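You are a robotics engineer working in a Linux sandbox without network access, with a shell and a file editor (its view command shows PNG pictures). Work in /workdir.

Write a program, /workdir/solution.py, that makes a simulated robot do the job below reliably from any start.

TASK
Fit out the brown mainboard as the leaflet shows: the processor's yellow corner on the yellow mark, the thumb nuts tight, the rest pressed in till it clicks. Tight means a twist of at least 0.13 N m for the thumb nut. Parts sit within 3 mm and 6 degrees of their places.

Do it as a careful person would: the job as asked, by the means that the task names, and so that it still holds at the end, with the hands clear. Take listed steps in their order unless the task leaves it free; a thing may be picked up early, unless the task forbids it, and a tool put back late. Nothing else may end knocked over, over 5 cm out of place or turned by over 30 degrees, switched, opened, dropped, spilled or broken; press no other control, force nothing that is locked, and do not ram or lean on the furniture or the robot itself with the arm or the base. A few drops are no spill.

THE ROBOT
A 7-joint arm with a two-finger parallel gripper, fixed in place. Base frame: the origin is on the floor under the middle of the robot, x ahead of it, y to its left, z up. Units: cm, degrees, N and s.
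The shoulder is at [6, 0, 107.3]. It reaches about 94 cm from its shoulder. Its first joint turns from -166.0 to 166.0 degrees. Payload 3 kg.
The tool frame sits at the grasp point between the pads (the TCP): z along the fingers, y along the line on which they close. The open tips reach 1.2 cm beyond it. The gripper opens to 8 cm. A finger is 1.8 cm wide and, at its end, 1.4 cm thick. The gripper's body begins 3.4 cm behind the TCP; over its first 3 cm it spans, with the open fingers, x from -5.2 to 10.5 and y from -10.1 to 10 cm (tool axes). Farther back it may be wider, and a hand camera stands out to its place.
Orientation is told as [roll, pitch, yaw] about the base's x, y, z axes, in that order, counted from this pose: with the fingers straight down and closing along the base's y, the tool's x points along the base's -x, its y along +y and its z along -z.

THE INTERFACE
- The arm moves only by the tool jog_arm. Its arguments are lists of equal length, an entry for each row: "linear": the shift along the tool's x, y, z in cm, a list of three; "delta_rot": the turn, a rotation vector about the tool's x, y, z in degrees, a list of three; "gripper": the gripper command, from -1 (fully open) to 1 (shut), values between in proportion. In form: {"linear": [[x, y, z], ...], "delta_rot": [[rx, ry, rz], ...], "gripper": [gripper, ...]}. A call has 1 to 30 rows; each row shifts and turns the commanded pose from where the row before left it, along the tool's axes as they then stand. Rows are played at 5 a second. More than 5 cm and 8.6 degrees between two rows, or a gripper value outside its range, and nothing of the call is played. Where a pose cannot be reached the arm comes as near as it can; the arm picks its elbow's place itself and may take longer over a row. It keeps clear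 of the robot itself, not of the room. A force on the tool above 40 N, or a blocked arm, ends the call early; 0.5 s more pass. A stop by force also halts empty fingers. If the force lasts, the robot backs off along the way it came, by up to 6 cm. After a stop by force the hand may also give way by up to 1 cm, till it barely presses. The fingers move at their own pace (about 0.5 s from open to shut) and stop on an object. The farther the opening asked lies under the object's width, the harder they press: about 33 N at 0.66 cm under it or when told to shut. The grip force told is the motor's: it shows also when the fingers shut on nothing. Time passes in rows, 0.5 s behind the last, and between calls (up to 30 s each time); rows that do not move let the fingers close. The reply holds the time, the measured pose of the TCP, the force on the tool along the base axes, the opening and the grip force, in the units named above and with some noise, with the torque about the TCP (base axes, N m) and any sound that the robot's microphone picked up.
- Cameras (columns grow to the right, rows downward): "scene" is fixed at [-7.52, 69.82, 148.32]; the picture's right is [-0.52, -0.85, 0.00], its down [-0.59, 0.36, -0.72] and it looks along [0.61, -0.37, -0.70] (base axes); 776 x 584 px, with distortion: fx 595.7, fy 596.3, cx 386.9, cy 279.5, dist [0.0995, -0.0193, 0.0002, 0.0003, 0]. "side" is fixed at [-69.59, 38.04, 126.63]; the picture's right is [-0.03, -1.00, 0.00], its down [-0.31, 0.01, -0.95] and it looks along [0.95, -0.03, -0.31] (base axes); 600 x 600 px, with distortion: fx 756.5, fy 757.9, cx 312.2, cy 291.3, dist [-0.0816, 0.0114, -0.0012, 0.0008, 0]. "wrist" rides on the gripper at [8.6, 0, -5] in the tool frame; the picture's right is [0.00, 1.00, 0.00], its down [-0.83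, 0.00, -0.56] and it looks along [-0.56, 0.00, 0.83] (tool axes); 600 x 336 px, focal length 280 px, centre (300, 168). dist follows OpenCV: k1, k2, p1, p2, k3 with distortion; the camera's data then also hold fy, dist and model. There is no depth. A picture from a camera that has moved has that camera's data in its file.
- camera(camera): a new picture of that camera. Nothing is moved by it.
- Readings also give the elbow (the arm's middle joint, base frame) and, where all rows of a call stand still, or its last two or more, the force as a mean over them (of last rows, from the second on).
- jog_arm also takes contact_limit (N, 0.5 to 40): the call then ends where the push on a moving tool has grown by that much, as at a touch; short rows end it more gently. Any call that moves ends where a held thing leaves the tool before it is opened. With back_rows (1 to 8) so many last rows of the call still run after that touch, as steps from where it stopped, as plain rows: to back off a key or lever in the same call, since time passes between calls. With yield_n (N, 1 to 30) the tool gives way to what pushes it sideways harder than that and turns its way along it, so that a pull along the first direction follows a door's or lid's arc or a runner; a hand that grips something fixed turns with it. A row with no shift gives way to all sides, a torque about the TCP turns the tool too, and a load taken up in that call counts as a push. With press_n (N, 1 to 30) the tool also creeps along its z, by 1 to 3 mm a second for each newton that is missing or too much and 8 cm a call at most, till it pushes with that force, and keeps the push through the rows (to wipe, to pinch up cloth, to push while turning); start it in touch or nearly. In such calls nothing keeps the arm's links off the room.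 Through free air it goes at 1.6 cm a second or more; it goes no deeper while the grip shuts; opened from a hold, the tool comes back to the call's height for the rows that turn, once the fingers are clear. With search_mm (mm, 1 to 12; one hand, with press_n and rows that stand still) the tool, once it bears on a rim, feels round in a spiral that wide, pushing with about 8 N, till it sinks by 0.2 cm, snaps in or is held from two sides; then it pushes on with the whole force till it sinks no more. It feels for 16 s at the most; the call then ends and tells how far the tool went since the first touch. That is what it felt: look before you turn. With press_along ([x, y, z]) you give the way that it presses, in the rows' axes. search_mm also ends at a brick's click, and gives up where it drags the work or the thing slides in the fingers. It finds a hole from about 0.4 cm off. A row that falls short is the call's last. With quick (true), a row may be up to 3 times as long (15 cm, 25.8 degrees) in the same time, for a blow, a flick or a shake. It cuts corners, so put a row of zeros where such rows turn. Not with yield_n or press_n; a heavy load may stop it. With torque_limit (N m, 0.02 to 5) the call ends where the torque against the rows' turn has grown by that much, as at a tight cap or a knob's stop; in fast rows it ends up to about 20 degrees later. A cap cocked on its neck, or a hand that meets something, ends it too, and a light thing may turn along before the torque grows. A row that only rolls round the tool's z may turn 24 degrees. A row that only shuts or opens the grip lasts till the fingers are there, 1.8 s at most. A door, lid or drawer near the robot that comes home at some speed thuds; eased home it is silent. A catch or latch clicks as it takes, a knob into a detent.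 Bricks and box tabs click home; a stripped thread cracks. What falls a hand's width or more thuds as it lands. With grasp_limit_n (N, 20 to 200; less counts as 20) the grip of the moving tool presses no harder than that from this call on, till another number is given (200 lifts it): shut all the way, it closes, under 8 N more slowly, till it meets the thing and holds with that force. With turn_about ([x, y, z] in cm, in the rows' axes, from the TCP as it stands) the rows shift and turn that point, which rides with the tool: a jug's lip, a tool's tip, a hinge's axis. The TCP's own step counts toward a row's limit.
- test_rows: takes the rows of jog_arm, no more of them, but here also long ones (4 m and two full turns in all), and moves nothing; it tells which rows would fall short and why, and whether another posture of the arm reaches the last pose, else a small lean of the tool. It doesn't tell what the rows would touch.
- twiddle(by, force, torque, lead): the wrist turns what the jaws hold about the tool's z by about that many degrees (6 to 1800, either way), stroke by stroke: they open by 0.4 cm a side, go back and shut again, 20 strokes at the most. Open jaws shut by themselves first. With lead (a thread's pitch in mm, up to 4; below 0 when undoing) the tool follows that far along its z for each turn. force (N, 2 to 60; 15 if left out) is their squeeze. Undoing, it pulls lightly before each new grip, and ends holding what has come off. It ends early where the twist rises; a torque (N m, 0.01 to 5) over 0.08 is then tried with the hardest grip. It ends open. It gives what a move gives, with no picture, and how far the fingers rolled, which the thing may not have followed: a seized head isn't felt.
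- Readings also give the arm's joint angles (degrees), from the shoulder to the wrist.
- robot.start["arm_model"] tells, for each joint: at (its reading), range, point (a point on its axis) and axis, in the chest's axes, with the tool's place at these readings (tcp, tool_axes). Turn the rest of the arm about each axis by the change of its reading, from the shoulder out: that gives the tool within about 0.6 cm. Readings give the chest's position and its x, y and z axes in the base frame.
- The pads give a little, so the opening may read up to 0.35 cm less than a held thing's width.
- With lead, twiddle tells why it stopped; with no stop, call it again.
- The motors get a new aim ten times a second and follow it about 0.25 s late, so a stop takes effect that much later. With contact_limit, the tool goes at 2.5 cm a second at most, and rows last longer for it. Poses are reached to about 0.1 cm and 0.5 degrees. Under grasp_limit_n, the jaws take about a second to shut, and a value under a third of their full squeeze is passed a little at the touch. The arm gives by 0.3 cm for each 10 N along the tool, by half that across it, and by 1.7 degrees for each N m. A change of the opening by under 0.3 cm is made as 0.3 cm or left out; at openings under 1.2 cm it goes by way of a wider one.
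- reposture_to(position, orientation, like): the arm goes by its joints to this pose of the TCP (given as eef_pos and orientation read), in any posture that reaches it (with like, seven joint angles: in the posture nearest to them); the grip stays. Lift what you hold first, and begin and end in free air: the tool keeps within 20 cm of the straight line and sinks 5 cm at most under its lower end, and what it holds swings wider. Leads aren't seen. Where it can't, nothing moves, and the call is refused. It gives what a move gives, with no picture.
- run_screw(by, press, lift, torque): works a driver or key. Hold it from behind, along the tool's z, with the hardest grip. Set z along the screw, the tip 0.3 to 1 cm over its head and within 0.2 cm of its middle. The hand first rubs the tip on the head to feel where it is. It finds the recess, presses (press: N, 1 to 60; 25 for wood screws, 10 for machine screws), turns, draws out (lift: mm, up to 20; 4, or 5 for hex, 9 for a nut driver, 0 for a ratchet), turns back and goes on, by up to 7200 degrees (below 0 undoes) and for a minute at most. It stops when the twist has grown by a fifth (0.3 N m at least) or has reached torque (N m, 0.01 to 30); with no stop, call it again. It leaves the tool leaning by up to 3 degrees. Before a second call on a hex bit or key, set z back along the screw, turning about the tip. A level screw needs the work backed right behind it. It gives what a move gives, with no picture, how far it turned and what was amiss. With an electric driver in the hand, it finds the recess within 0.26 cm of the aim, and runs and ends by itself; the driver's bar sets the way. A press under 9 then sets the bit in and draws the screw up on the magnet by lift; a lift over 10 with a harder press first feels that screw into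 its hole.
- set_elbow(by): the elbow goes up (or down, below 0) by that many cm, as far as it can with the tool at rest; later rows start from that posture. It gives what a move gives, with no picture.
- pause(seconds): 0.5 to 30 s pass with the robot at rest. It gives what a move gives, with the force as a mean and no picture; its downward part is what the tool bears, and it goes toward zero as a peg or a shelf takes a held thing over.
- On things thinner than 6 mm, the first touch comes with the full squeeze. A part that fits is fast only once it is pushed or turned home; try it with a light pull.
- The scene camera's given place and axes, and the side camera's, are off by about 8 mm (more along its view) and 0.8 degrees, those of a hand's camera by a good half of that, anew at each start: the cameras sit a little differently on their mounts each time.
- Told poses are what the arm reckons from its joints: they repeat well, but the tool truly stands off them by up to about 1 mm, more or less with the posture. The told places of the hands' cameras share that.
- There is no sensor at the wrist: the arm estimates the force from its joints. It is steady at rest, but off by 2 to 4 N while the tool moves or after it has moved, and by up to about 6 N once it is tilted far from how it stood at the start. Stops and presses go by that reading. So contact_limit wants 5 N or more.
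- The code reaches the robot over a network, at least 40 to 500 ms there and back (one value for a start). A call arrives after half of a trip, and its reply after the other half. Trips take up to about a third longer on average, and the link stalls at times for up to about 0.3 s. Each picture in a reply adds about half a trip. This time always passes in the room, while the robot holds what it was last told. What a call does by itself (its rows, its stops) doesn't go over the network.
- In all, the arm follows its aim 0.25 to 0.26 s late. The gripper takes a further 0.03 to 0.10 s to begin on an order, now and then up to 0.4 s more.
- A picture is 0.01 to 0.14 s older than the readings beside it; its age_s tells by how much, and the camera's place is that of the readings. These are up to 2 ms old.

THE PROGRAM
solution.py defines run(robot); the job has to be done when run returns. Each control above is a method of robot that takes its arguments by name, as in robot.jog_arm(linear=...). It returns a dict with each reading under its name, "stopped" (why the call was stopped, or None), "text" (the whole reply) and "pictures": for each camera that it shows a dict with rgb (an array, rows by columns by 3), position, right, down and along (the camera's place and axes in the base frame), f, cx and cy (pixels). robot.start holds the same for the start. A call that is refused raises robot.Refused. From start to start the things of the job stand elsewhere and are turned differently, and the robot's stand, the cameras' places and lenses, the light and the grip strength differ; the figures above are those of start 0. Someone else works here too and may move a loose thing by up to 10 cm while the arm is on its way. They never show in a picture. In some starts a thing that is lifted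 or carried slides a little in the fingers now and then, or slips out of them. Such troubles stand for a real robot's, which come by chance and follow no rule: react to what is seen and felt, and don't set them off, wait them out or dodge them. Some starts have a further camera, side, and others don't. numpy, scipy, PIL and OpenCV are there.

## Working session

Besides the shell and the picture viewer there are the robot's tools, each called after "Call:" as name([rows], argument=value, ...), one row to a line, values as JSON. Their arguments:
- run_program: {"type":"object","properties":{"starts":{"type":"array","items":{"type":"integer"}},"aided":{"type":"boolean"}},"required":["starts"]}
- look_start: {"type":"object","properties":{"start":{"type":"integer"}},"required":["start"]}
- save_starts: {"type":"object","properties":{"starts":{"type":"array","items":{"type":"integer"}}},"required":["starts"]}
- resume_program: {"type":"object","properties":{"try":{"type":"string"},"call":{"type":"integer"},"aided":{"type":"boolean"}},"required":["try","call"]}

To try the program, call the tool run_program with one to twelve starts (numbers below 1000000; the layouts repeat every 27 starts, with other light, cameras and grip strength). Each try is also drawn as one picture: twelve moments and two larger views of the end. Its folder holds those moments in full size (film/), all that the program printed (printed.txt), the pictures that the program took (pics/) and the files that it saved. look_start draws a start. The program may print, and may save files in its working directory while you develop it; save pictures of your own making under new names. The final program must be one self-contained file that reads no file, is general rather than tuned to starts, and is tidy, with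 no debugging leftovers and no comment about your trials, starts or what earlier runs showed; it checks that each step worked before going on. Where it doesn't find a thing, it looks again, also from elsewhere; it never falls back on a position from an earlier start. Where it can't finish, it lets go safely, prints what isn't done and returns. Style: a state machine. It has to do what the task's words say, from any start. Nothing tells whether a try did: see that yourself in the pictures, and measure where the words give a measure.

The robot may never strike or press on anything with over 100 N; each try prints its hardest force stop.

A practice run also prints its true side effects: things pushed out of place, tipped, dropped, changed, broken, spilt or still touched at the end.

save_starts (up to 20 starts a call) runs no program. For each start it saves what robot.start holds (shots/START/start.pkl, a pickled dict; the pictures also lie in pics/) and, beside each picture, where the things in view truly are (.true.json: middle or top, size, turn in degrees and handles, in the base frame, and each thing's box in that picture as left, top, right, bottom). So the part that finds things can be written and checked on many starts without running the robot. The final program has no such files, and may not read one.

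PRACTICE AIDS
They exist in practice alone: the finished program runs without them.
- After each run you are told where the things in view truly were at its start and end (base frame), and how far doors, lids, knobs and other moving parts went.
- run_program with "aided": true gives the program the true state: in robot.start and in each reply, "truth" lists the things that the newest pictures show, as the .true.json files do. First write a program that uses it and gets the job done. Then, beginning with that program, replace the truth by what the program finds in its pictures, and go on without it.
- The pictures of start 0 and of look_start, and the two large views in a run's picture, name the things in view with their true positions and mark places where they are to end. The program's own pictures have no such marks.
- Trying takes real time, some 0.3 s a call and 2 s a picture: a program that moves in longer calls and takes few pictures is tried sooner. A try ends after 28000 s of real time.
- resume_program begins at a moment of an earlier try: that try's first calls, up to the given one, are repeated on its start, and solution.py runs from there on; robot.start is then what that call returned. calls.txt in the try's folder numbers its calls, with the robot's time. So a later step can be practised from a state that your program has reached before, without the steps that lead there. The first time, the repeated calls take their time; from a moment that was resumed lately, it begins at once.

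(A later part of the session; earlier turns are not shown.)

```bash
cd /workdir; cat src/c_vision.py
```

```text
# ---------------------------------------------------------------------------------------------
# Shapes and pictures
# ---------------------------------------------------------------------------------------------

# How the materials look once the grey mat is made neutral: red, green, blue.
COLOURS = {
    "black": (26, 26, 26), "brown": (50, 45, 42), "slate": (50, 51, 52), "metal": (115, 115, 115),
    "white": (150, 147, 140), "gold": (110, 86, 28), "orange": (120, 58, 22), "red": (100, 32, 29),
    "green": (36, 68, 42), "teal": (26, 62, 59), "blue": (44, 72, 110), "navy": (26, 30, 42),
}
NAMES = list(COLOURS)
UNKNOWN = -1


def shade(rgb):
    """Log brightness, and the log colour that is left without it."""
    logs = np.log(np.maximum(rgb, 0) + np.float32(8))
    light = logs.mean(-1)
    return light, logs - light[..., None]


LIGHTS, HUES = shade(np.array(list(COLOURS.values()), np.float32))
VIVID = np.linalg.norm(HUES, axis=1) > 0.33


def likeness(hue, colour):
    """From 0 to 1: how well log colours suit the materials with these numbers, whatever the light."""
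    size = np.linalg.norm(HUES[colour], axis=-1)
    total = np.sum(hue * hue, -1)
    along = np.sum(hue * HUES[colour], -1) / np.maximum(size, 1e-3)
    across = np.maximum(total - along ** 2, 0) / (0.04 + 0.22 * np.maximum(along, 0)) ** 2
    vivid = np.clip((along + 0.02) / (0.05 + 0.2 * size ** 2) - 1, 0, 1) * np.exp(-across / 2)
    return np.where(VIVID[colour], vivid, np.exp(-total / 0.1))


@dataclass
class Solid:
    """A convex body between two polygons. A "plain" one shows all its edges, a "finned" one (fins up,
    along y) only its outline, and a "vague" one none."""
    lower: np.ndarray
    upper: np.ndarray
    colour: str
    finish: str = "plain"

    def at(self, t):
        return Solid(apply(t, self.lower), apply(t, self.upper), self.colour, self.finish)


def prism(outline, z0, z1, *look):
    return Solid(*(np.c_[outline, np.full(len(outline), z)] for z in (z0, z1)), *look)


def block(x0, x1, y0, y1, z0, z1, *look):
    return prism([(x0, y0), (x1, y0), (x1, y1), (x0, y1)], z0, z1, *look)


def rod(x, y, radius, z0, z1, *look):
    angles = np.linspace(0, 2 * np.pi, 8 + 4 * int(radius / 0.25), endpoint=False)
    return prism(np.c_[x + radius * np.cos(angles), y + radius * np.sin(angles)], z0, z1, *look)


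class Shape:
    """Coloured solids, with points along their edges."""

    def __init__(self, solids, spacing=0.2):
        self.solids, self.faces, self.firsts = solids, [], []
        normals, colours, finned, edges = [], [], [], []
        for solid in solids:
            low, up, first, n = solid.lower, solid.upper, len(self.faces), len(solid.lower)
            faces = [np.array([low[k - 1], low[k], up[k], up[k - 1]]) for k in range(n)] + [low, up]
            for face in faces:
                normal = unit(np.cross(face[1] - face[0], face[2] - face[1]))
                normals.append(normal * np.sign(normal @ (face.mean(0) - (low + up).mean(0) / 2)))
            for k in range(n if solid.finish != "vague" else 0):
                edges += [(low[k - 1], low[k], first + k, first + n), (up[k - 1], up[k], first + k, first + n + 1),
                          (low[k], up[k], first + k, first + (k + 1) % n)]
            self.firsts.append(first)
            self.faces += faces
            colours += [NAMES.index(solid.colour)] * len(faces)
            finned += [solid.finish == "finned"] * len(faces)
        self.normals, self.colours, self.finned = np.array(normals), np.array(colours), np.array(finned)
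        self.offsets = np.array([n @ face[0] for n, face in zip(self.normals, self.faces)])
        self.corners = np.concatenate(self.faces)
        a, b, *sides = (np.array(column) for column in zip(*edges))
        counts = np.maximum(1, np.round(np.linalg.norm(b - a, axis=1) / spacing)).astype(int)
        edge = np.repeat(np.arange(len(a)), counts)
        share = np.concatenate([(np.arange(n) + 0.5) / n for n in counts])[:, None]
        points = a[edge] + share * (b - a)[edge]
        bare = ~self.contains(points, -0.01)
        self.points, self.tangents = points[bare], unit(b - a)[edge][bare]
        self.sides = np.array(sides).T[edge][bare]
        self.sharp = (np.prod(self.normals[self.sides], 1).sum(1) < 0.6) & ~self.finned[self.sides[:, 0]]

    def contains(self, points, margin=0.0):
        return (np.maximum.reduceat(points @ self.normals.T - self.offsets, self.firsts, 1) < margin).any(1)

    def patches(self):
        """Points spread evenly over the bare surface, the faces that they lie on, and the area of each."""
        triangles = [(k, face[0], face[i - 1], face[i]) for k, face in enumerate(self.faces) for i in range(2, len(face))]
        face, a, b, c = (np.array(column) for column in zip(*triangles))
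        areas = np.cumsum(np.linalg.norm(np.cross(b - a, c - a), axis=1) / 2)
        count = 3000
        k = np.searchsorted(areas, RANDOM.random(count) * areas[-1])
        s, t = np.sort(RANDOM.random((2, count, 1)), 0)
        points = a[k] * s + b[k] * (t - s) + c[k] * (1 - t)
        bare = ~self.contains(points + 0.005 * self.normals[face[k]])
        return points[bare], face[k][bare], areas[-1] / count

    def cast(self, origins, rays):
        """For each ray, how many of its lengths away it first meets the shape, and which face."""
        slope = (rays @ self.normals.T + 1e-9).astype(np.float32)
        t = (self.offsets - origins @ self.normals.T).astype(np.float32) / slope
        entering = np.where(slope < 0, t, -np.inf)
        near = np.maximum.reduceat(entering, self.firsts, 1)
        far = np.minimum.reduceat(np.where(slope > 0, t, np.inf), self.firsts, 1)
        first = np.where((near < far) & (near > 0), near, np.inf).min(1)
        return first, np.argmax(entering == first[:, None], 1)


class View:
    """A picture, white-balanced, with its camera's pose."""

    def __init__(self, data, camera, gains=(1, 1, 1), fingers=None):
        self.image = data["rgb"].astype(np.float32) * np.array(gains, np.float32)
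        self.pose, self.fingers = camera, fingers
        self.focus = np.array([data["f"], data.get("fy", data["f"])])
        self.centre = np.array([data["cx"], data["cy"]]) - 0.5
        self.distortion = data.get("dist")
        self.size = np.array(self.image.shape[1::-1])

    @property
    def eye(self):
        return self.pose[:3, 3]

    def project(self, points):
        local = (points - self.eye) @ self.pose[:3, :3]
        flat = local[..., :2] / np.maximum(local[..., 2:], 1e-3)
        if self.distortion is not None:
            square = np.minimum(np.sum(flat * flat, -1, keepdims=True), 1)
            flat = flat * (1 + self.distortion[0] * square + self.distortion[1] * square ** 2)
        return flat * self.focus + self.centre

    def rays(self, pixels):
        flat = (pixels - self.centre) / self.focus
        return np.concatenate([flat, np.ones_like(flat[..., :1])], -1) @ self.pose[:3, :3].T

    def on_level(self, pixels, height):
        rays = self.rays(pixels)
        return self.eye + rays * (height - self.eye[2]) / np.minimum(rays[..., 2:], -1e-3)

    def inside(self, pixels, border=3):
        return np.all((pixels >= border) & (pixels <= self.size - 1 - border), -1)

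    def sample(self, pixels, image=None):
        """The picture's values at a two-dimensional array of pixels."""
        return cv2.remap(self.image if image is None else image, pixels.astype(np.float32), None,
                         cv2.INTER_LINEAR, borderMode=cv2.BORDER_REPLICATE)

    def covered(self, boxes):
        """Which pixels these boxes cover."""
        mask = np.zeros(self.image.shape[:2], np.uint8)
        for corners in boxes.corners().reshape(-1, 8, 3):
            if ((corners - self.eye) @ self.pose[:3, 2]).max() > 0:
                outline = cv2.convexHull(np.clip(self.project(corners), -1e6, 1e6).round().astype(np.int32))
                cv2.fillConvexPoly(mask, outline, 1)
        return mask > 0

    def evidence(self):
        """For each pixel and material, from -1 to 1: how it speaks for that material and against the ground."""
        light, hue = shade(cv2.GaussianBlur(self.image, None, 0.7))
        level = np.exp(light) - 8
        ground = cv2.resize(cv2.medianBlur(np.clip(level[::4, ::4], 0, 255).astype(np.uint8), 41), tuple(self.size))
        grain = np.sqrt(cv2.GaussianBlur((light - cv2.GaussianBlur(light, None, 1.5)) ** 2, None, 2.0))
        tinted = np.clip((np.linalg.norm(hue, axis=2) - 0.22) / 0.2, 0, 1)
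        dark = np.clip((52 - level) / 20, -1, 1)
        bright = np.clip((light - np.log(ground + 8.0) - 0.05) / 0.2, -0.15, 0.7) + np.clip(grain / 0.06 - 0.5, 0, 0.7)
        maps = []
        for k, name in enumerate(NAMES):
            if VIVID[k]:
                unclear = np.clip((16 - level) / 8, 0, 1) + np.clip((level - 150) / 40, 0, 0.8)
                maps.append(np.maximum(2 * likeness(hue, k) - 1, unclear - 1))
            elif name == "navy":
                blue = np.clip((hue[..., 2] - hue[..., 0]) / 0.2, 0, 1)
                maps.append(np.minimum(dark + 0.5, 0.3 + 0.7 * blue) - 2 * tinted * (1 - blue))
            else:
                maps.append((np.minimum(bright, 1) if name in ("metal", "white") else 0.5 * dark) - 1.3 * tinted)
        return np.clip(np.dstack(maps), -1, 1).astype(np.float16)

    def clear(self, points):
        """Which points are in the picture and not behind a finger."""
        seen = self.inside(self.project(points))
        if self.fingers is not None:
            seen &= self.fingers.cast(self.eye, points - self.eye) > 1
        return seen


def level_grid(middle, half, step):
    """Points of a level square, as rows along y and columns along x."""
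    line = np.arange(-half, half + step / 2, step)
    return np.dstack([*np.meshgrid(line, line), np.zeros((len(line),) * 2)]) + middle


def trace_edges(shape, place, view, reach, blockers=None):
    """The shape's edge points that a view shows, their normals in the picture, and the three likeliest
    edges across each within `reach` pixels: their offsets and their scores."""
    eye = apply(inverse(place), view.eye)
    facing = (shape.normals @ eye > shape.offsets)[shape.sides]
    points = apply(place, shape.points)
    k = np.flatnonzero((facing[:, 0] != facing[:, 1]) | (facing[:, 0] & shape.sharp))
    k = k[view.clear(points[k])]
    if blockers is not None:
        k = k[blockers.cast(view.eye, points[k] - view.eye) > 0.995]
    k = k[shape.cast(eye, shape.points[k] - eye)[0] > 0.998]
    pixels = view.project(points[k])
    tangents = unit(view.project(points[k] + 0.05 * shape.tangents[k] @ place[:3, :3].T) - pixels)
    normals = tangents[:, ::-1] * [1, -1]
    beside = []
    for offset in (-2.0, -0.5, 0.5, 2.0):
        depth, face = shape.cast(eye, view.rays(pixels + offset * normals) @ place[:3, :3])
        beside.append((np.where(np.isfinite(depth), shape.colours[face], UNKNOWN), shape.normals[face]))
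    (far_left, _), (left, left_normal), (right, right_normal), (far_right, _) = beside
    plain = (left == right) & ((left == UNKNOWN) | (np.sum(left_normal * right_normal, 1) > 0.8))
    keep = ~plain & (left == far_left) & (right == far_right)
    k, pixels, tangents, normals, left, right = (a[keep] for a in (k, pixels, tangents, normals, left, right))
    if not len(k):
        return k, pixels, normals, np.zeros((0, 3)), np.zeros((0, 3))

    steps = np.arange(-reach - 2, reach + 2.1, 0.5)
    line = pixels[:, None] + steps[:, None] * normals[:, None]
    profile = sum(view.sample(line + along * tangents[:, None]) for along in (-1.2, 0, 1.2)) / 3
    slope = np.linalg.norm(profile[:, 4:-2] - profile[:, 2:-4], axis=2)
    before, here, after = slope[:, :-2], slope[:, 1:-1], slope[:, 2:]
    offsets = steps[4:-4] + 0.25 * (after - before) / np.maximum(2 * here - before - after, 1e-3)
    light, hue = shade(profile)
    rise = light[:, 7:-1] - light[:, 1:-7]
    contrast = np.sqrt(rise ** 2 + np.sum((hue[:, 7:-1] - hue[:, 1:-7]) ** 2, 2))
    scores = ((here >= before) & (here > after)) * contrast ** 2 / (contrast ** 2 + 0.15 ** 2)
    scores = scores * here / (here + 0.25 * here.max(1, keepdims=True) + 1e-3)
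    for own, other, near, far in ((left, right, hue[:, :-8], hue[:, 8:]), (right, left, hue[:, 8:], hue[:, :-8])):
        known = (own != UNKNOWN)[:, None]
        scores *= np.where(known, 0.25 + 0.75 * likeness(near, own[:, None]), 1)
        scores *= np.where(known & (VIVID[own] & (own != other))[:, None], 1 - 0.8 * likeness(far, own[:, None]), 1)
    expected = np.where((left != UNKNOWN) & (right != UNKNOWN), LIGHTS[right] - LIGHTS[left], 0)[:, None]
    scores *= np.where((np.abs(expected) > 0.7) & (expected * rise < 0), 0.1, 1)
    scores *= np.where(left == right, 0.5, 1)[:, None]
    best = np.argsort(-scores, 1)[:, :3]
    return k, pixels, normals, np.take_along_axis(offsets, best, 1), np.take_along_axis(scores, best, 1)


@dataclass
class Fit:
    pose: np.ndarray
    support: float                      # the share of the expected edge points that the pictures bear out
    count: int                          # how many were expected
    mount: np.ndarray                   # how the camera had to be moved on the hand


def fit_edges(shape, place, views, slack, axes=np.eye(3), reaches=(8, 4, 2), blockers=None):
    """Moves a shape till its edges lie on those in the pictures. `slack` tells how far it may be off
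    along and about the given axes; six more numbers let the views' camera move on its mount too."""
    free = len(slack)
    total, mount, support, count = np.zeros(12), np.eye(4), 0.0, 0
    stiffness = np.diag(1 / np.maximum(slack, 1e-4) ** 2)
    for reach in reaches:
        rates, offsets, scores = [], [], []
        for view in views:
            k, pixels, normals, found, score = trace_edges(shape, place, view, reach, blockers)
            points, moves = apply(place, shape.points[k]), []
            for rows, pivot in ((axes.T, place[:3, 3]), (-view.pose[:3, :3].T, view.eye))[:free // 6]:
                moves += [np.broadcast_to(a, points.shape) for a in rows]
                moves += [np.radians(np.cross(a, points - pivot)) for a in rows]
            rates.append(np.sum((view.project(points + 0.01 * np.array(moves)) - pixels) * normals, 2).T / 0.01)
            offsets.append(found)
            scores.append(score)
        rates, offsets, scores = (np.concatenate(a) for a in (rates, offsets, scores))
        change, count = np.zeros(12), len(rates)
        for spread in np.geomspace(0.6 * reach, max(0.2 * reach, 0.5), 12):
            weights = scores * np.exp(-0.5 * ((offsets - (rates @ change[:free])[:, None]) / spread) ** 2)
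            support = float(np.minimum(weights.sum(1) / 0.25, 1).sum()) / max(count, 1)
            weights /= (weights.sum(1, keepdims=True) + 0.15) * (1 + spread) ** 2
            change[:free] = np.linalg.solve(rates.T @ (rates * weights.sum(1, keepdims=True)) + stiffness,
                                            rates.T @ np.sum(weights * offsets, 1) - stiffness @ total[:free])
        total += change
        place = pose(place[:3, 3] + axes @ change[:3], turn(axes @ change[3:6]) @ place[:3, :3])
        nudge = pose(change[6:9], turn(change[9:]))
        mount = mount @ nudge
        for view in views:
            view.pose = view.pose @ nudge
    return Fit(place, support, count, mount)
```

```bash
cd /workdir; cat src/d_things.py
```

```text
# ---------------------------------------------------------------------------------------------
# The board, what stands around it, and the parts
# ---------------------------------------------------------------------------------------------

MAT, TABLE = -1.6, -3.0                 # heights of the mat and of the table under it
MAT_SPAN = (-41.0, 41.0, -15.5, 16.5)
CORNERS = list(itertools.product((-1, 1), repeat=2))
STUDS = [(5 + 3.9 * a, 2.2 + 3.9 * b) for a, b in CORNERS]


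def about(axis, angle):
    return pose(axes=turn(axis * angle))


def slot(x, y, yaw, length, width, wall, end, colour="white"):
    """A slot on the board: its walls, its two ends and its dark groove."""
    a, b = length / 2, width / 2
    solids = [block(0.25 - a, a - 0.25, -b, b, 0, wall, colour), block(-a, 0.25 - a, -b, b, 0, end, colour),
              block(a - 0.25, a, -b, b, 0, end, colour)]
    return [s.at(pose([x, y, 0], turn(Z * yaw))) for s in solids]


BOARD = Shape([
    block(-12.2, 12.2, -11.3, 11.3, -0.16, 0, "brown"), block(-13.1, 13.1, -12.3, 12.3, MAT, -0.71, "slate"),
    block(2.71, 7.29, -0.48, 4.88, 0, 0.24, "slate"), block(3.33, 6.67, 0.18, 4.22, 0.24, 0.26, "gold"),
    prism([(1.88, -1.25), (2.88, -1.25), (1.88, -0.25)], 0, 0.01, "gold"),
    *slot(4.2, -5.8, 0, 14.2, 0.78, 0.53, 0.85), *slot(4.2, -8.3, 0, 14.2, 0.78, 0.53, 0.85),
    *slot(-5.5, 4.8, 90, 8.9, 0.8, 0.87, 0.87), *slot(-10.8, 7.7, 90, 3.1, 0.8, 0.87, 0.87),
    *slot(-4.4, -7.8, 0, 2.9, 0.98, 0.75, 0.87, "black"), block(2.4, 7.6, -10.85, -9.95, 0, 1.14, "black"),
    *(rod(11.71 * a, 10.81 * b, 0.31, 0, 0.15, "metal") for a, b in CORNERS),
    *(rod(x, y, 0.45, 0, 1.0, "black") for x, y in STUDS), *(rod(x, y, 0.25, 1.0, 2.03, "metal") for x, y in STUDS),
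    block(-0.4, 1.2, 9.3, 11.3, 0, 1.43, "metal"), block(1.8, 3.8, 9.3, 11.3, 0, 2.73, "metal"),
    block(4.5, 6.7, 9.3, 11.3, 0, 1.92, "metal"), block(7.6, 9.2, 9.3, 11.3, 0, 2.93, "metal"),
    block(1.9, 8.5, 7.9, 8.6, 0, 1.0, "slate", "vague"),
], spacing=0.3)


def bounds_of(solids):
    """The boxes around solids."""
    corners = [np.r_[solid.lower, solid.upper] for solid in solids]
    return Boxes.of([np.c_[c.min(0), c.max(0)].ravel() for c in corners])


def guides(x, y, half_x, half_y, length, height):
    """The corner pieces that guide a part to its place."""
    return [(x + a * (half_x - length), x + a * (half_x + 0.25), y + b * (half_y - length), y + b * (half_y + 0.25),
             0, height) for a, b in CORNERS]


GROUND = Boxes.of([(-90, 90, -17.5, 70, -8, TABLE), (*MAT_SPAN, TABLE, MAT)])
SHEET = Boxes.of([(*MAT_SPAN, MAT - 0.4, MAT - 0.1)])    # the mat as it hides what lies beside it
HOLDERS = Boxes.of([
    (-20.25, -18.75, -2.0, 7.0, MAT, -0.6), (-20.9, -20.25, -1.0, 6.3, MAT, -0.2),              # graphics card
    (-26.25, -24.75, 0.95, 4.15, MAT, -0.6), (-26.95, -26.05, 4.9, 5.7, MAT, -0.5),             # network card
    (-24.45, -21.55, -10.5, -9.5, MAT, -0.65), (16.6, 19.4, -11.2, -7.8, MAT, -0.85),           # cell, processor
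    *((21.8, 36.2, y - 0.35, y + 0.35, MAT, -0.9) for y in (9.3, 13.3)),                        # memory
    *((x - 0.7, x + 0.7, y - 0.65, y + 0.65, MAT, 0.55) for x in (23.05, 34.95) for y in (9.3, 13.3)),
    *((x - 0.25, x + 0.25, -9.75, -9.25, MAT, -0.5) for x in (25, 29, 33, 37)),                 # pegs for the nuts
])
SCENERY = (Boxes.of([(43.7, 74, -15, 4.2, TABLE, -1.0), (17, 27, 21, 34, TABLE, 1.2)])              # tray, mouse
           + Boxes.of([(-27.5, 15.8, 0, 8, 0, 34)]).at(pose([0, 18.2, TABLE], turn(X * -27))))          # leaflet
FURNITURE = HOLDERS + SCENERY + bounds_of([s for s in BOARD.solids if s.upper[0, 2] > 0.3 or s.upper[0, 2] <= 0]) + Boxes.of([
    *guides(-8.8, -7.2, 1.9, 1.9, 0.8, 0.3), *guides(11.0, 2.2, 0.7, 2.3, 0.4, 0.3),
    *guides(-2.4, 3.0, 1.1, 4.0, 0.5, 0.35), *guides(5.0, 2.2, 1.9, 2.25, 0.75, 0.55),
    (-60, 60, 40, 70, TABLE, 40),       # all that stands at the back of the table
])
FIXED = GROUND + FURNITURE


def ground_height(points):
    """The height of the board, the mat or the table at places."""
    x, y = points[..., 0], points[..., 1]
    on_mat = (MAT_SPAN[0] < x) & (x < MAT_SPAN[1]) & (MAT_SPAN[2] < y) & (y < MAT_SPAN[3])
    return np.where((np.abs(x) < 12.2) & (np.abs(y) < 11.3), 0.0, np.where(on_mat, MAT, TABLE))


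@dataclass
class Hold:
    """A piece of a part that the pads can take between them: the axis across it, its span, a cost."""
    axis: int
    span: tuple
    cost: float = 0.0


@dataclass(eq=False)
class Kind:
    """A kind of part. Its frame is in its middle, and turned like the board's when it is fitted."""
    name: str
    solids: list
    keys: tuple                         # the colours that it is picked out by
    holds: list
    seats: list                         # where its middle belongs
    entry: float                        # how far above its seat it first meets its guides
    holders: list = field(default_factory=list)
    rests: tuple = ()                   # the directions of its sides that it stands firmly on
    turns: tuple = (Z, 1)               # an axis, and in how many turns about it the part is the same
    push: tuple = (0, 0, 0)             # where it is pressed home
    body: Boxes = None                  # what it fills, if not the boxes around its solids

    def __post_init__(self):
        self.shape = Shape(self.solids)
        self.body = self.body or bounds_of(self.solids)
        axis, count = self.turns
        self.twins = pose(axes=turn(axis * np.arange(count)[:, None] * 360 / count))
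        self.outline = self.shape.corners[ConvexHull(self.shape.corners).vertices]
        self.radius = np.linalg.norm(self.outline, axis=1).max()

    def resting(self, place, axes, level):
        """The pose with these axes in which the part's lowest point is on that level."""
        return pose([*place[:2], level - (self.shape.corners @ axes[2]).min()], axes)

    def clearance(self, poses):
        """For each pose, how high the part's lowest point is above the ground."""
        points = self.outline @ np.swapaxes(poses[..., :3, :3], -1, -2) + poses[..., None, :3, 3]
        return (points[..., 2] - ground_height(points)).min(-1)

    def nearest(self, place, like):
        """Of the poses in which the part looks the same, the one nearest to another."""
        twins = place @ self.twins
        return twins[np.argmax(np.sum(twins[:, :3, :3] * like[:3, :3], (1, 2)))]


PROCESSOR = Kind(
    "processor",
    [block(-1.88, 1.88, -2.26, 2.26, -0.2, -0.1, "green"), block(-1.64, 1.64, -1.95, 1.95, -0.1, 0.2, "metal"),
     prism([(-1.62, -1.95), (-0.34, -1.95), (-1.62, -0.7)], 0.2, 0.21, "gold")],
    ("green", "gold"), [Hold(0, (-1.88, 1.88, -1.2, 1.2, -0.25, 0.2)), Hold(1, (-0.9, 0.9, -2.26, 2.26, -0.25, 0.2), 0.2)],
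    [(5.0, 2.2, 0.46)], 0.35, holders=[(18.0, -9.5, -0.6)], rests=(-Z,), push=(0, 0, 0.2))
SQUARE_SINK = Kind(
    "square heat sink", [block(-1.89, 1.89, -1.9, 1.9, -0.71, 0.75, "teal", "finned")],
    ("teal",), [Hold(0, (-1.9, 1.9, -1.9, 1.9, -0.75, 0.75)), Hold(1, (-1.9, 1.9, -1.9, 1.9, -0.75, 0.75), 0.3)],
    [(-8.8, -7.2, 0.75)], 0.35, rests=(-Z, X, Y), turns=(Z, 2), push=(0, 0, 0.75))
NARROW_SINK = Kind(
    "narrow heat sink", [block(-0.69, 0.69, -2.3, 2.3, -0.96, 1.0, "teal", "finned")],
    ("teal",), [Hold(0, (-0.7, 0.7, -2.3, 2.3, -1.0, 1.0)), Hold(1, (-0.7, 0.7, -2.3, 2.3, -1.0, 1.0), 0.5)],
    [(11.0, 2.2, 1.0)], 0.35, rests=(-Z, X), turns=(Z, 2), push=(0, 0, 1.0))
CELL = Kind(
    "coin cell", [rod(0, 0, 1.0, -0.155, 0.155, "metal").at(about(X, 90))],
    ("metal",), [Hold(1, (-0.7, 0.7, -0.16, 0.16, -0.85, 0.85)), Hold(0, (-1.0, 1.0, -0.16, 0.16, -0.2, 0.2), 1.5)],
    [(-4.4, -7.8, 1.05)], 0.9, holders=[(-23.0, -10.0, -0.6)], turns=(Y, 8), push=(0, 0, 1.0),
    body=Boxes.of([(-1.0, 1.0, -0.16, 0.16, -0.45, 0.45), (-0.45, 0.45, -0.16, 0.16, -1.0, 1.0)]))
DRIVE = Kind(
    "blue drive",
    [block(-1.09, 1.09, -4.0, 4.0, -0.58, -0.42, "black"), block(-1.08, 1.08, -3.97, 3.25, -0.42, 0.56, "blue"),
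     block(-1.0, 1.0, 3.3, 4.0, -0.42, -0.41, "gold")],
    ("blue",), [Hold(0, (-1.1, 1.1, -3.9, 3.2, -0.55, 0.56)), Hold(2, (-1.1, 1.1, -3.9, 3.2, -0.58, 0.56), 0.5),
                Hold(1, (-1.1, 1.1, -3.97, 3.25, -0.42, 0.56), 0.3)],
    [(-2.4, 3.0, 0.6)], 0.35, rests=(-Z, X, -X, -Y), push=(0, 0, 0.56))
COOLER = Kind(
    "finned cooler",
    [block(-2.8, 2.8, -2.9, 2.9, -1.1, 1.0, "metal", "finned"), block(-1.9, 1.9, -1.9, 1.9, -1.6, -1.1, "metal", "vague"),
     *(rod(3.9 * a, 3.9 * b, 0.72, -1.22, -1.03, "metal") for a, b in CORNERS),
     *(rod(3.9 * a, 3.9 * b, 0.28, -1.03, -1.02, "slate") for a, b in CORNERS),
     *(block(3.0, 5.0, -0.5, 0.5, -1.22, -1.04, "metal").at(about(Z, 45 + 90 * k)) for k in range(4)),
     *(rod(2.4 * a, 2.4 * b, 0.14, 1.0, 1.5, "black") for a, b in CORNERS)],
    ("metal",), [Hold(0, (-2.8, 2.8, -2.2, 2.2, -0.9, 1.0)), Hold(1, (-2.2, 2.2, -2.9, 2.9, -0.9, 1.0), 0.3)],
    [(5.0, 2.2, 2.26)], 1.35, rests=(-Z,), turns=(Z, 2), push=(0, 0, 1.0),
    body=Boxes.of([(-2.8, 2.8, -2.9, 2.9, -1.6, 1.0),
                   *((2.6 * a, 4.6 * a, 2.6 * b, 4.6 * b, -1.25, -1.0) for a, b in CORNERS),
                   *((2.25 * a, 2.55 * a, 2.25 * b, 2.55 * b, 1.0, 1.6) for a, b in CORNERS)]))
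NUT = Kind(
    "thumb nut", [rod(0, 0, 0.885, 0.62, 1.85, "gold"), rod(0, 0, 0.465, -1.9, 0.62, "gold")],
    ("gold",), [Hold(0, (-0.87, 0.87, -0.3, 0.3, 0.65, 1.85))],
    [(x, y, 3.13) for x, y in STUDS], 1.1, rests=(-Z, Z), turns=(Z, 24), push=(0, 0, 1.9),
    body=Boxes.of([(-0.85, 0.85, -0.85, 0.85, 0.6, 1.9), (-0.45, 0.45, -0.45, 0.45, -1.9, 0.6)]))
FAN = Kind(
    "orange fan",
    [prism([(-2.7, -2.9), (2.7, -2.9), (2.9, -2.7), (2.9, 2.7), (2.7, 2.9), (-2.7, 2.9), (-2.9, 2.7), (-2.9, -2.7)],
           -0.7, 0.7, "black"), rod(0, 0, 2.4, -0.71, 0.71, "orange", "vague")],
    ("orange",), [Hold(0, (-2.9, 2.9, -2.0, 2.0, -0.7, 0.7))],
    [(5.0, 2.2, 3.96)], 0.65, rests=(-Z, X), turns=(Z, 4), push=(0, 0, 0.7))
MEMORY = Kind(
    "memory stick",
    [block(-6.5, 6.5, -0.29, 0.29, -0.83, 1.8, "red"), block(-6.65, 6.65, -0.07, 0.07, -1.25, -0.83, "black"),
     block(-6.65, 6.65, -0.07, 0.07, -1.8, -1.25, "gold"), block(-0.5, 5.5, -0.3, -0.29, -0.3, 1.3, "white")],
    ("red",), [Hold(1, (-6.5, 6.5, -0.3, 0.3, -0.8, 1.8))],
    [(4.2, -5.8, 1.85), (4.2, -8.3, 1.85)], 0.9, holders=[(29.0, 9.3, 0.2), (29.0, 13.3, 0.2)], push=(0, 0, 1.8))
GRAPHICS = Kind(
    "graphics card",
    [block(0.69, 0.85, -7.35, 7.23, -2.38, 3.0, "navy"), block(-0.79, 0.69, -6.12, 6.0, -2.02, 2.72, "white"),
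     block(-0.85, 0.85, 7.23, 7.35, -2.38, 3.4, "metal"), block(0.69, 0.85, -2.55, 5.75, -3.4, -2.38, "gold"),
     rod(-0.37, -0.55, 2.08, -0.85, -0.79, "slate").at(about(Y, 90))],
    ("navy", "gold"),
    [Hold(0, (-0.8, 0.85, -5.9, 5.8, -1.9, 2.7)), Hold(2, (-0.7, 0.6, -5.9, 5.8, -2.02, 2.72), 0.5),
     Hold(2, (0.5, 0.85, -7.3, -2.6, -2.38, 3.0), 1.2), Hold(2, (0.5, 0.85, -2.5, 5.7, -3.4, 3.0), 1.2)],
    [(-6.27, 3.2, 3.45)], 0.9, holders=[(-20.27, 0.9, 1.8)], rests=(Y, X), push=(0.3, 1.6, 3.0))
NETWORK = Kind(
    "network card",
    [block(0.59, 0.75, -2.97, 2.83, -1.7, 2.42, "green"), block(-0.21, 0.59, -2.06, 0.33, -0.37, 2.01, "black"),
     block(-0.65, 0.59, 0.85, 2.83, -0.58, 1.02, "metal"), block(-0.74, 0.75, 2.83, 2.95, -1.7, 2.82, "metal"),
     block(0.59, 0.75, -0.97, 1.24, -2.78, -1.7, "gold")],
    ("green",),
    [Hold(0, (-0.21, 0.75, -2.06, 0.33, -0.37, 2.01)), Hold(1, (-0.21, 0.59, -2.06, 2.95, -0.37, 2.01), 0.3),
     Hold(1, (0.4, 0.75, -2.97, 2.95, -1.7, 2.42), 1.2), Hold(2, (-0.21, 0.59, -2.06, 0.33, -0.37, 2.01), 0.5),
     Hold(2, (0.4, 0.75, -0.9, 1.2, -2.78, 2.42), 1.2)],
    [(-11.47, 7.57, 2.85)], 0.9, holders=[(-26.17, 2.4, 1.2)], rests=(X, Y), push=(0.67, 0.13, 2.42))

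STEPS = [[PROCESSOR], [SQUARE_SINK, NARROW_SINK], [CELL, DRIVE], [COOLER], [NUT], [FAN], [MEMORY],
         [GRAPHICS, NETWORK]]           # the leaflet's order


@dataclass(eq=False)
class Part:
    kind: Kind
    pose: np.ndarray = None             # None while it isn't known where it is
    seat: tuple = None                  # the seat that it has been put on
    done: bool = False
    tries: int = 0

    @property
    def boxes(self):
        return self.kind.body.at(self.pose)


def boxes_of(parts, start=Boxes.of([])):
    return sum((part.boxes for part in parts if part.pose is not None), start)
```

```bash
cd /workdir; cat src/e_plan.py
```

```text
# ---------------------------------------------------------------------------------------------
# Planning: grasps, stops on the way, paths and viewpoints
# ---------------------------------------------------------------------------------------------

STEEPEST = 62.0                         # how far the fingers may lean from straight down
STOP_COST = 5.0                         # of setting a part down in between


def openings(width):
    """The openings with which a part of that width is met and is let go."""
    return min(max(width + 1.0, 1.6), FULL_OPENING), min(max(width + 0.6, 1.3), FULL_OPENING)


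@dataclass
class Grasps:
    """All ways to hold a kind of part."""
    tools: np.ndarray                   # the tool's poses in the part's frame
    widths: np.ndarray
    costs: np.ndarray
    contacts: np.ndarray                # the middle of where the pads bear
    groups: np.ndarray                  # the same number for grasps that differ only in place


@functools.lru_cache(maxsize=None)
def grasps_of(kind):
    rows = []
    for hold in kind.holds:
        low, high = np.array(hold.span, float).reshape(3, 2).T
        middle, half, across = (low + high) / 2, (high - low) / 2, np.eye(3)[hold.axis]
        plane = np.delete(np.eye(3), hold.axis, 0)

        def spread(reach, counts):
            lines = [np.linspace(-r, r, n) for r, n in zip(reach, counts)]
            return middle + np.array(list(itertools.product(*lines))) @ plane

        face = spread(plane @ half * 0.96, np.clip(plane @ half * 16, 7, 41).astype(int))
        pads = spread(plane @ half + 0.75, [15 if h < 1.5 else 13 for h in plane @ half])
        found = []
        for angle in np.arange(0, 360 / (kind.turns[1] if across @ kind.turns[0] else 1), 7.5):
            along = turn(across * angle) @ plane[1]
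            side = np.cross(across, along)
            bears = ((np.abs(face @ side - (pads @ side)[:, None]) < 0.8)
                     & (np.abs(face @ along - (pads @ along)[:, None]) < 0.8))
            area = bears.mean(1) * 4 * np.prod(plane @ half)
            contact = bears @ face / np.maximum(bears.sum(1, keepdims=True), 1)
            for flip in (1, -1):
                tools = pose(pads - 0.3 * along, np.array([flip * side, flip * across, along]).T)
                found.append((tools, area, contact, np.abs((contact - pads) @ side)))
        enough = min(max(area.max() for _, area, _, _ in found), 2.0)
        for tools, area, contact, aside in found:
            good = area > 0.3 * enough
            cost = (hold.cost + 2.5 * (1 - np.minimum(area / enough, 1)) + 0.8 * aside
                    + 0.12 * np.linalg.norm(contact @ plane.T, axis=1))
            rows.append((tools[good], np.full(good.sum(), 2 * half[hold.axis]), cost[good], contact[good],
                         np.full(good.sum(), len(rows))))
    return Grasps(*(np.concatenate(column) for column in zip(*rows)))


def retreat(tools):
    """The way up and out of a grasp, which lies in the plane of the pads."""
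    across = tools[..., :3, 1]
    return unit(Z - across * across[..., 2:])


def least_room(boxes, tools, obstacles, most):
    """For each pose of the tool, the room that boxes carried by it have."""
    return boxes.at(tools).room(obstacles, most).reshape(len(tools), -1).min(1)


def arm_cost(arm, tools, obstacles):
    """How awkward poses are for the arm; infinite where it can't reach them or has no room."""
    joints, reached, points = arm.solve(tools)
    links = np.stack([points[:, 5], (2 * points[:, 5] + points[:, 3]) / 3], 1).reshape(-1, 3)
    room = Boxes(pose(links), np.full((len(links), 3), 6.0)).room(obstacles, 1.0).reshape(-1, 2).min(1)
    spare = np.minimum(joints - arm.kinematics.low, arm.kinematics.high - joints)
    cost = np.sum(np.maximum(1 - spare / 20, 0) ** 2, 1) + 0.3 * ((joints[:, 6] + 45) / 120) ** 2
    return np.where(reached & (room > 0), cost, np.inf)


@dataclass
class Stance:
    """Poses that a part is taken from or may be put in, with what stands in the hand's way there."""
    role: str                           # "start", "seat", "holder" or "spot"
    poses: np.ndarray
    extra: np.ndarray                   # a cost for each pose
    obstacles: Boxes

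    def lean_cost(self, kind, grasps, chosen):
        """For each grasp and pose: the cost of how the hand leans; infinite with the fingers in the ground."""
        ups, index = np.unique(np.c_[self.poses[:, 2].round(2), ground_height(self.poses[:, :3, 3])],
                               axis=0, return_inverse=True)
        tools = grasps.tools[chosen]
        side, across, along, height = np.einsum("pj,gjk->kgp", ups[:, :4], tools)
        lean = np.degrees(np.arccos(np.clip(-along, -1, 1)))
        tips = height + TIP * along - 0.9 * np.abs(side) - (grasps.widths[chosen, None] / 2 + 1.4) * np.abs(across)
        ground = np.minimum(ups[:, 4], ups[:, 3] + (kind.shape.corners @ ups[:, :3].T).min(0))
        cost = np.where((lean < STEEPEST) & (tips > ground + 0.05), (lean / 32) ** 2 + 4 * across ** 2, np.inf)
        if self.role == "seat":
            cost += 0.3 * np.linalg.norm((grasps.contacts[chosen] - kind.push)[:, :2], axis=1)[:, None]
        return cost[:, index.ravel()] + self.extra

    def cost(self, arm, kind, grasps, chosen):
        """The whole cost for each grasp and pose, with the room for the hand and the arm's reach."""
        costs = self.lean_cost(kind, grasps, chosen)
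        for width in np.unique(grasps.widths[chosen]):
            g, p = np.nonzero(np.isfinite(costs) & (grasps.widths[chosen] == width)[:, None])
            tools = self.poses[p] @ grasps.tools[chosen[g]]
            fingers = finger_boxes(width, openings(width)[self.role != "start"])
            for boxes, least, ample, lifts in ((fingers, 0.05, 0.35, (0, 1.2)), (HAND_BOXES, 0.3, 1.3, (0, 3))):
                if len(g):
                    room = np.min([least_room(boxes, shifted(tools, lift * retreat(tools)), self.obstacles, ample)
                                   for lift in lifts], 0)
                    costs[g, p] += np.where(room < least, np.inf, 1.5 * (1 - room / ample) ** 2)
                    g, p, tools = (a[room >= least] for a in (g, p, tools))
            if len(g):
                costs[g, p] += arm_cost(arm, tools, self.obstacles)
        return costs


@dataclass
class Move:
    """One pick and place."""
    cost: float
    grasp: np.ndarray = None            # the tool in the part's frame
    width: float = 0.0
    start: np.ndarray = None
    end: np.ndarray = None
    role: str = ""


def link(arm, kind, first, second):
    """The cheapest moves from one stance to another: a list with one for each pose of either."""
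    grasps = grasps_of(kind)
    every = np.arange(len(grasps.costs))
    plain = grasps.costs + sum(s.lean_cost(kind, grasps, every).min(1, initial=np.inf) for s in (first, second))
    order = every[np.isfinite(plain)]
    order = order[np.lexsort((plain[order], grasps.groups[order]))]
    rank = np.arange(len(order)) - np.searchsorted(grasps.groups[order], grasps.groups[order])
    order = order[np.argsort(plain[order] + 0.2 * np.sqrt(rank))]
    moves = [[Move(np.inf)] * len(s.poses) for s in (first, second)]
    few, many = sorted((first, second), key=lambda s: len(s.poses))
    best, work, size = np.inf, 0, int(np.clip(3000 / max(len(many.poses), 1), 20, 150))
    for chosen in np.split(order, range(size, len(order), size)):
        if not len(chosen) or best < plain[chosen].min() + 0.4 or work > 12000:
            break
        clear = np.zeros(len(chosen), bool)
        for width in np.unique(grasps.widths[chosen]):
            same = grasps.widths[chosen] == width
            hand = finger_boxes(width + 0.1, openings(width)[0]) + HAND_BOXES.grown(0.25)
            clear[same] = least_room(hand, grasps.tools[chosen[same]], kind.body, 0.1) > 0.01
        chosen = chosen[clear]
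        near = few.cost(arm, kind, grasps, chosen)
        work += near.size
        chosen, near = chosen[np.isfinite(near).any(1)], near[np.isfinite(near).any(1)]
        if not len(chosen):
            continue
        far = many.cost(arm, kind, grasps, chosen)
        work += far.size
        tables = (near, far) if few is first else (far, near)
        for side, table in enumerate(tables):
            totals = table + (grasps.costs[chosen] + tables[1 - side].min(1))[:, None]
            for p, g in enumerate(totals.argmin(0)):
                if totals[g, p] < moves[side][p].cost:
                    a, b = (p, tables[1][g].argmin()) if side == 0 else (tables[0][g].argmin(), p)
                    moves[side][p] = Move(totals[g, p], grasps.tools[chosen[g]], grasps.widths[chosen[g]],
                                          first.poses[a], second.poses[b], second.role)
                    best = min(best, totals[g, p])
    return moves


def stance_at(role, kind, places, others):
    """The stance of those given places that no loose part is in the way of."""
    loose = boxes_of([part for part in others if part.seat is None])
    places = [p for p in places
              if least_room(kind.body, shifted(np.array([p] * 3), np.outer([0.3, 1.5, 3], Z)), loose, 1).min() > -0.08]
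    poses = (np.array(places).reshape(-1, 1, 4, 4) @ kind.twins).reshape(-1, 4, 4)
    return Stance(role, poses, np.zeros(len(poses)), boxes_of(others, FIXED))


def spot_stance(part, rest, others):
    """Free spots on the mat where the part can stand on that side."""
    kind = part.kind
    axes = turn(swing(rest, -Z) if abs(rest[2]) < 0.5 else X * 90 * (1 + rest[2]))
    spots = np.array([(x, y) for x in np.r_[-37:-16:2.0, 17:38:2.0] for y in np.arange(-13, 12, 2.0)])
    poses = np.array([[kind.resting(spot, turn(Z * yaw) @ axes, MAT) for yaw in range(0, 360, 30)] for spot in spots])
    corners = np.einsum("syij,cj->syci", poses[..., :2, :3], kind.body.corners()) + poses[..., None, :2, 3]
    on_mat = np.all((corners > MAT_SPAN[0::2]) & (corners < MAT_SPAN[1::2]), (2, 3))
    room = least_room(kind.body, poses.reshape(-1, 4, 4), boxes_of(others, FURNITURE), 4.0).reshape(on_mat.shape)
    away = np.linalg.norm(spots - part.pose[:2, 3], axis=1)
    cost = np.where(on_mat & (room > 1.0), 0.25 * (4 - room) + 0.03 * away[:, None], np.inf)
    score, kept = np.median(np.minimum(cost, 4), 1) - 0.6 * (spots[:, 1] < -12), []
    while len(kept) < 8 and score.min() < 3.5:
        kept.append(np.argmin(score))
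        score[np.linalg.norm(spots - spots[kept[-1]], axis=1) < 6] = np.inf
    good = np.isfinite(cost[kept])
    return Stance("spot", poses[kept][good], cost[kept][good], boxes_of(others, FIXED))


def plan(arm, part, others, seats, aside=False):
    """The part's next move towards one of the seats, by way of up to two stops. With `aside` it goes to
    a stop in any case. The move's cost is that of the whole way."""
    kind = part.kind
    start = stance_at("start", kind, [part.pose], others)
    goal = stance_at("seat", kind, [pose(seat) for seat in seats], [] if aside else others)
    best = Move(np.inf)
    if not aside:
        best = min(link(arm, kind, start, goal)[0], key=lambda move: move.cost, default=best)
    if best.cost < STOP_COST + 3 or not len(start.poses):
        return best
    stops = [spot_stance(part, rest, others) for rest in kind.rests]
    stops.append(stance_at("holder", kind, [pose(p) for p in kind.holders if gap(pose(p), part.pose)[0] > 1], others))
    stops = [stop for stop in stops if len(stop.poses)]
    arrive = [link(arm, kind, start, stop)[1] for stop in stops]
    leave = [np.array([move.cost for move in link(arm, kind, stop, goal)[0]]) for stop in stops]
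    for stop, moves, onward in zip(stops, arrive, leave):
        costs = np.array([move.cost for move in moves]) + STOP_COST
        if not np.isfinite(costs + onward).any() and np.isfinite(costs).any():
            for second, last in zip(stops, leave):
                if np.isfinite(last).any() and second is not stop:
                    between = np.array([move.cost for move in link(arm, kind, stop, second)[0]])
                    onward = np.minimum(onward, between + STOP_COST + last.min())
        costs += np.minimum(onward, 50) if aside else onward
        if costs.min() < best.cost:
            best = dataclasses.replace(moves[costs.argmin()], cost=costs.min())
    return best


def route(arm, end, obstacles, load=None):
    """Poses that take the hand, and the boxes that it carries, over the obstacles to a pose; or None."""
    start = arm.tool
    boxes = HAND_BOXES + finger_boxes(min(arm.width, arm.opening) if load is None else arm.width, arm.opening)
    boxes = boxes if load is None else boxes + load
    needed = min(1.0, least_room(boxes, np.array([start, end]), obstacles, 1.0).min() - 0.1)
    lowest = min(start[2, 3], end[2, 3])
    for detour in (0.0, 12.0, 24.0):
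        for height in lowest + np.array([0, 1.5, 3, 5, 7.5, 10, 14, 19]):
            points = [shifted(t, Z * max(height - t[2, 3], 0)) for t in (start, end)]
            if detour:
                middle = arm.line(*points, 1.0, 2.0)
                middle = middle[len(middle) // 2]
                inward = (arm.shoulder - middle[:3, 3]) * [1, 1, 0]
                points.insert(1, shifted(middle, unit(inward) * detour * np.sign(np.linalg.norm(inward) - 50)))
            over = [p for a, b in zip(points, points[1:]) for p in arm.line(a, b, 1.5, 4.0)]
            if least_room(boxes, np.array(over), obstacles, 1.0).min() < (needed if height == lowest else 1.0):
                continue
            points = [start] + points + [end]
            path = [p for a, b in zip(points, points[1:]) if max(gap(a, b)) > 1e-6 for p in arm.line(a, b) + [b]]
            if not path or np.isfinite(arm_cost(arm, np.array(path[len(path) // 6:]), obstacles)).all():
                return path + [end]
    return None


def viewpoint(arm, target, distance, obstacles, yaw=None, tilt=0.0, others=()):
    """A pose of the tool, as near as may be to the wished one, from which the camera sees the target
    from another side than the other views do. None if there is none."""
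    present = split_axes(arm.tool[:3, :3])[1] - 90
    wishes = np.array(list(itertools.product(np.arange(-180, 180, 22.5), (0, 12, 24, -12, -24, -36), (0, 2.5, 5, 9))))
    cost = np.abs(wishes) @ [1 / (150 if yaw is None else 45), 1 / 15, 1 / 3]
    wishes += [present if yaw is None else yaw, tilt, distance]
    axes = np.array([tool_axes(*wish[:2]) for wish in wishes]) @ CAMERA_MOUNT[:3, :3]
    eyes = target - axes[:, :, 2] * wishes[:, 2:]
    tools = pose(eyes, axes) @ inverse(CAMERA_MOUNT)
    for view in others:
        cost += np.maximum(55 - angle_between(eyes - target, view.eye - target), 0) / 12
    cost += 4 * (obstacles.cast(target + 0.8 * Z, eyes - target) < 1)
    for chosen in np.array_split(np.argsort(cost), 8):
        room = least_room(HAND_BOXES + finger_boxes(arm.opening), tools[chosen], obstacles, 1.5)
        total = cost[chosen] + np.where(room > 1.4, arm_cost(arm, tools[chosen], obstacles), np.inf)
        if np.isfinite(total).any():
            return tools[chosen[total.argmin()]]
    return None
```

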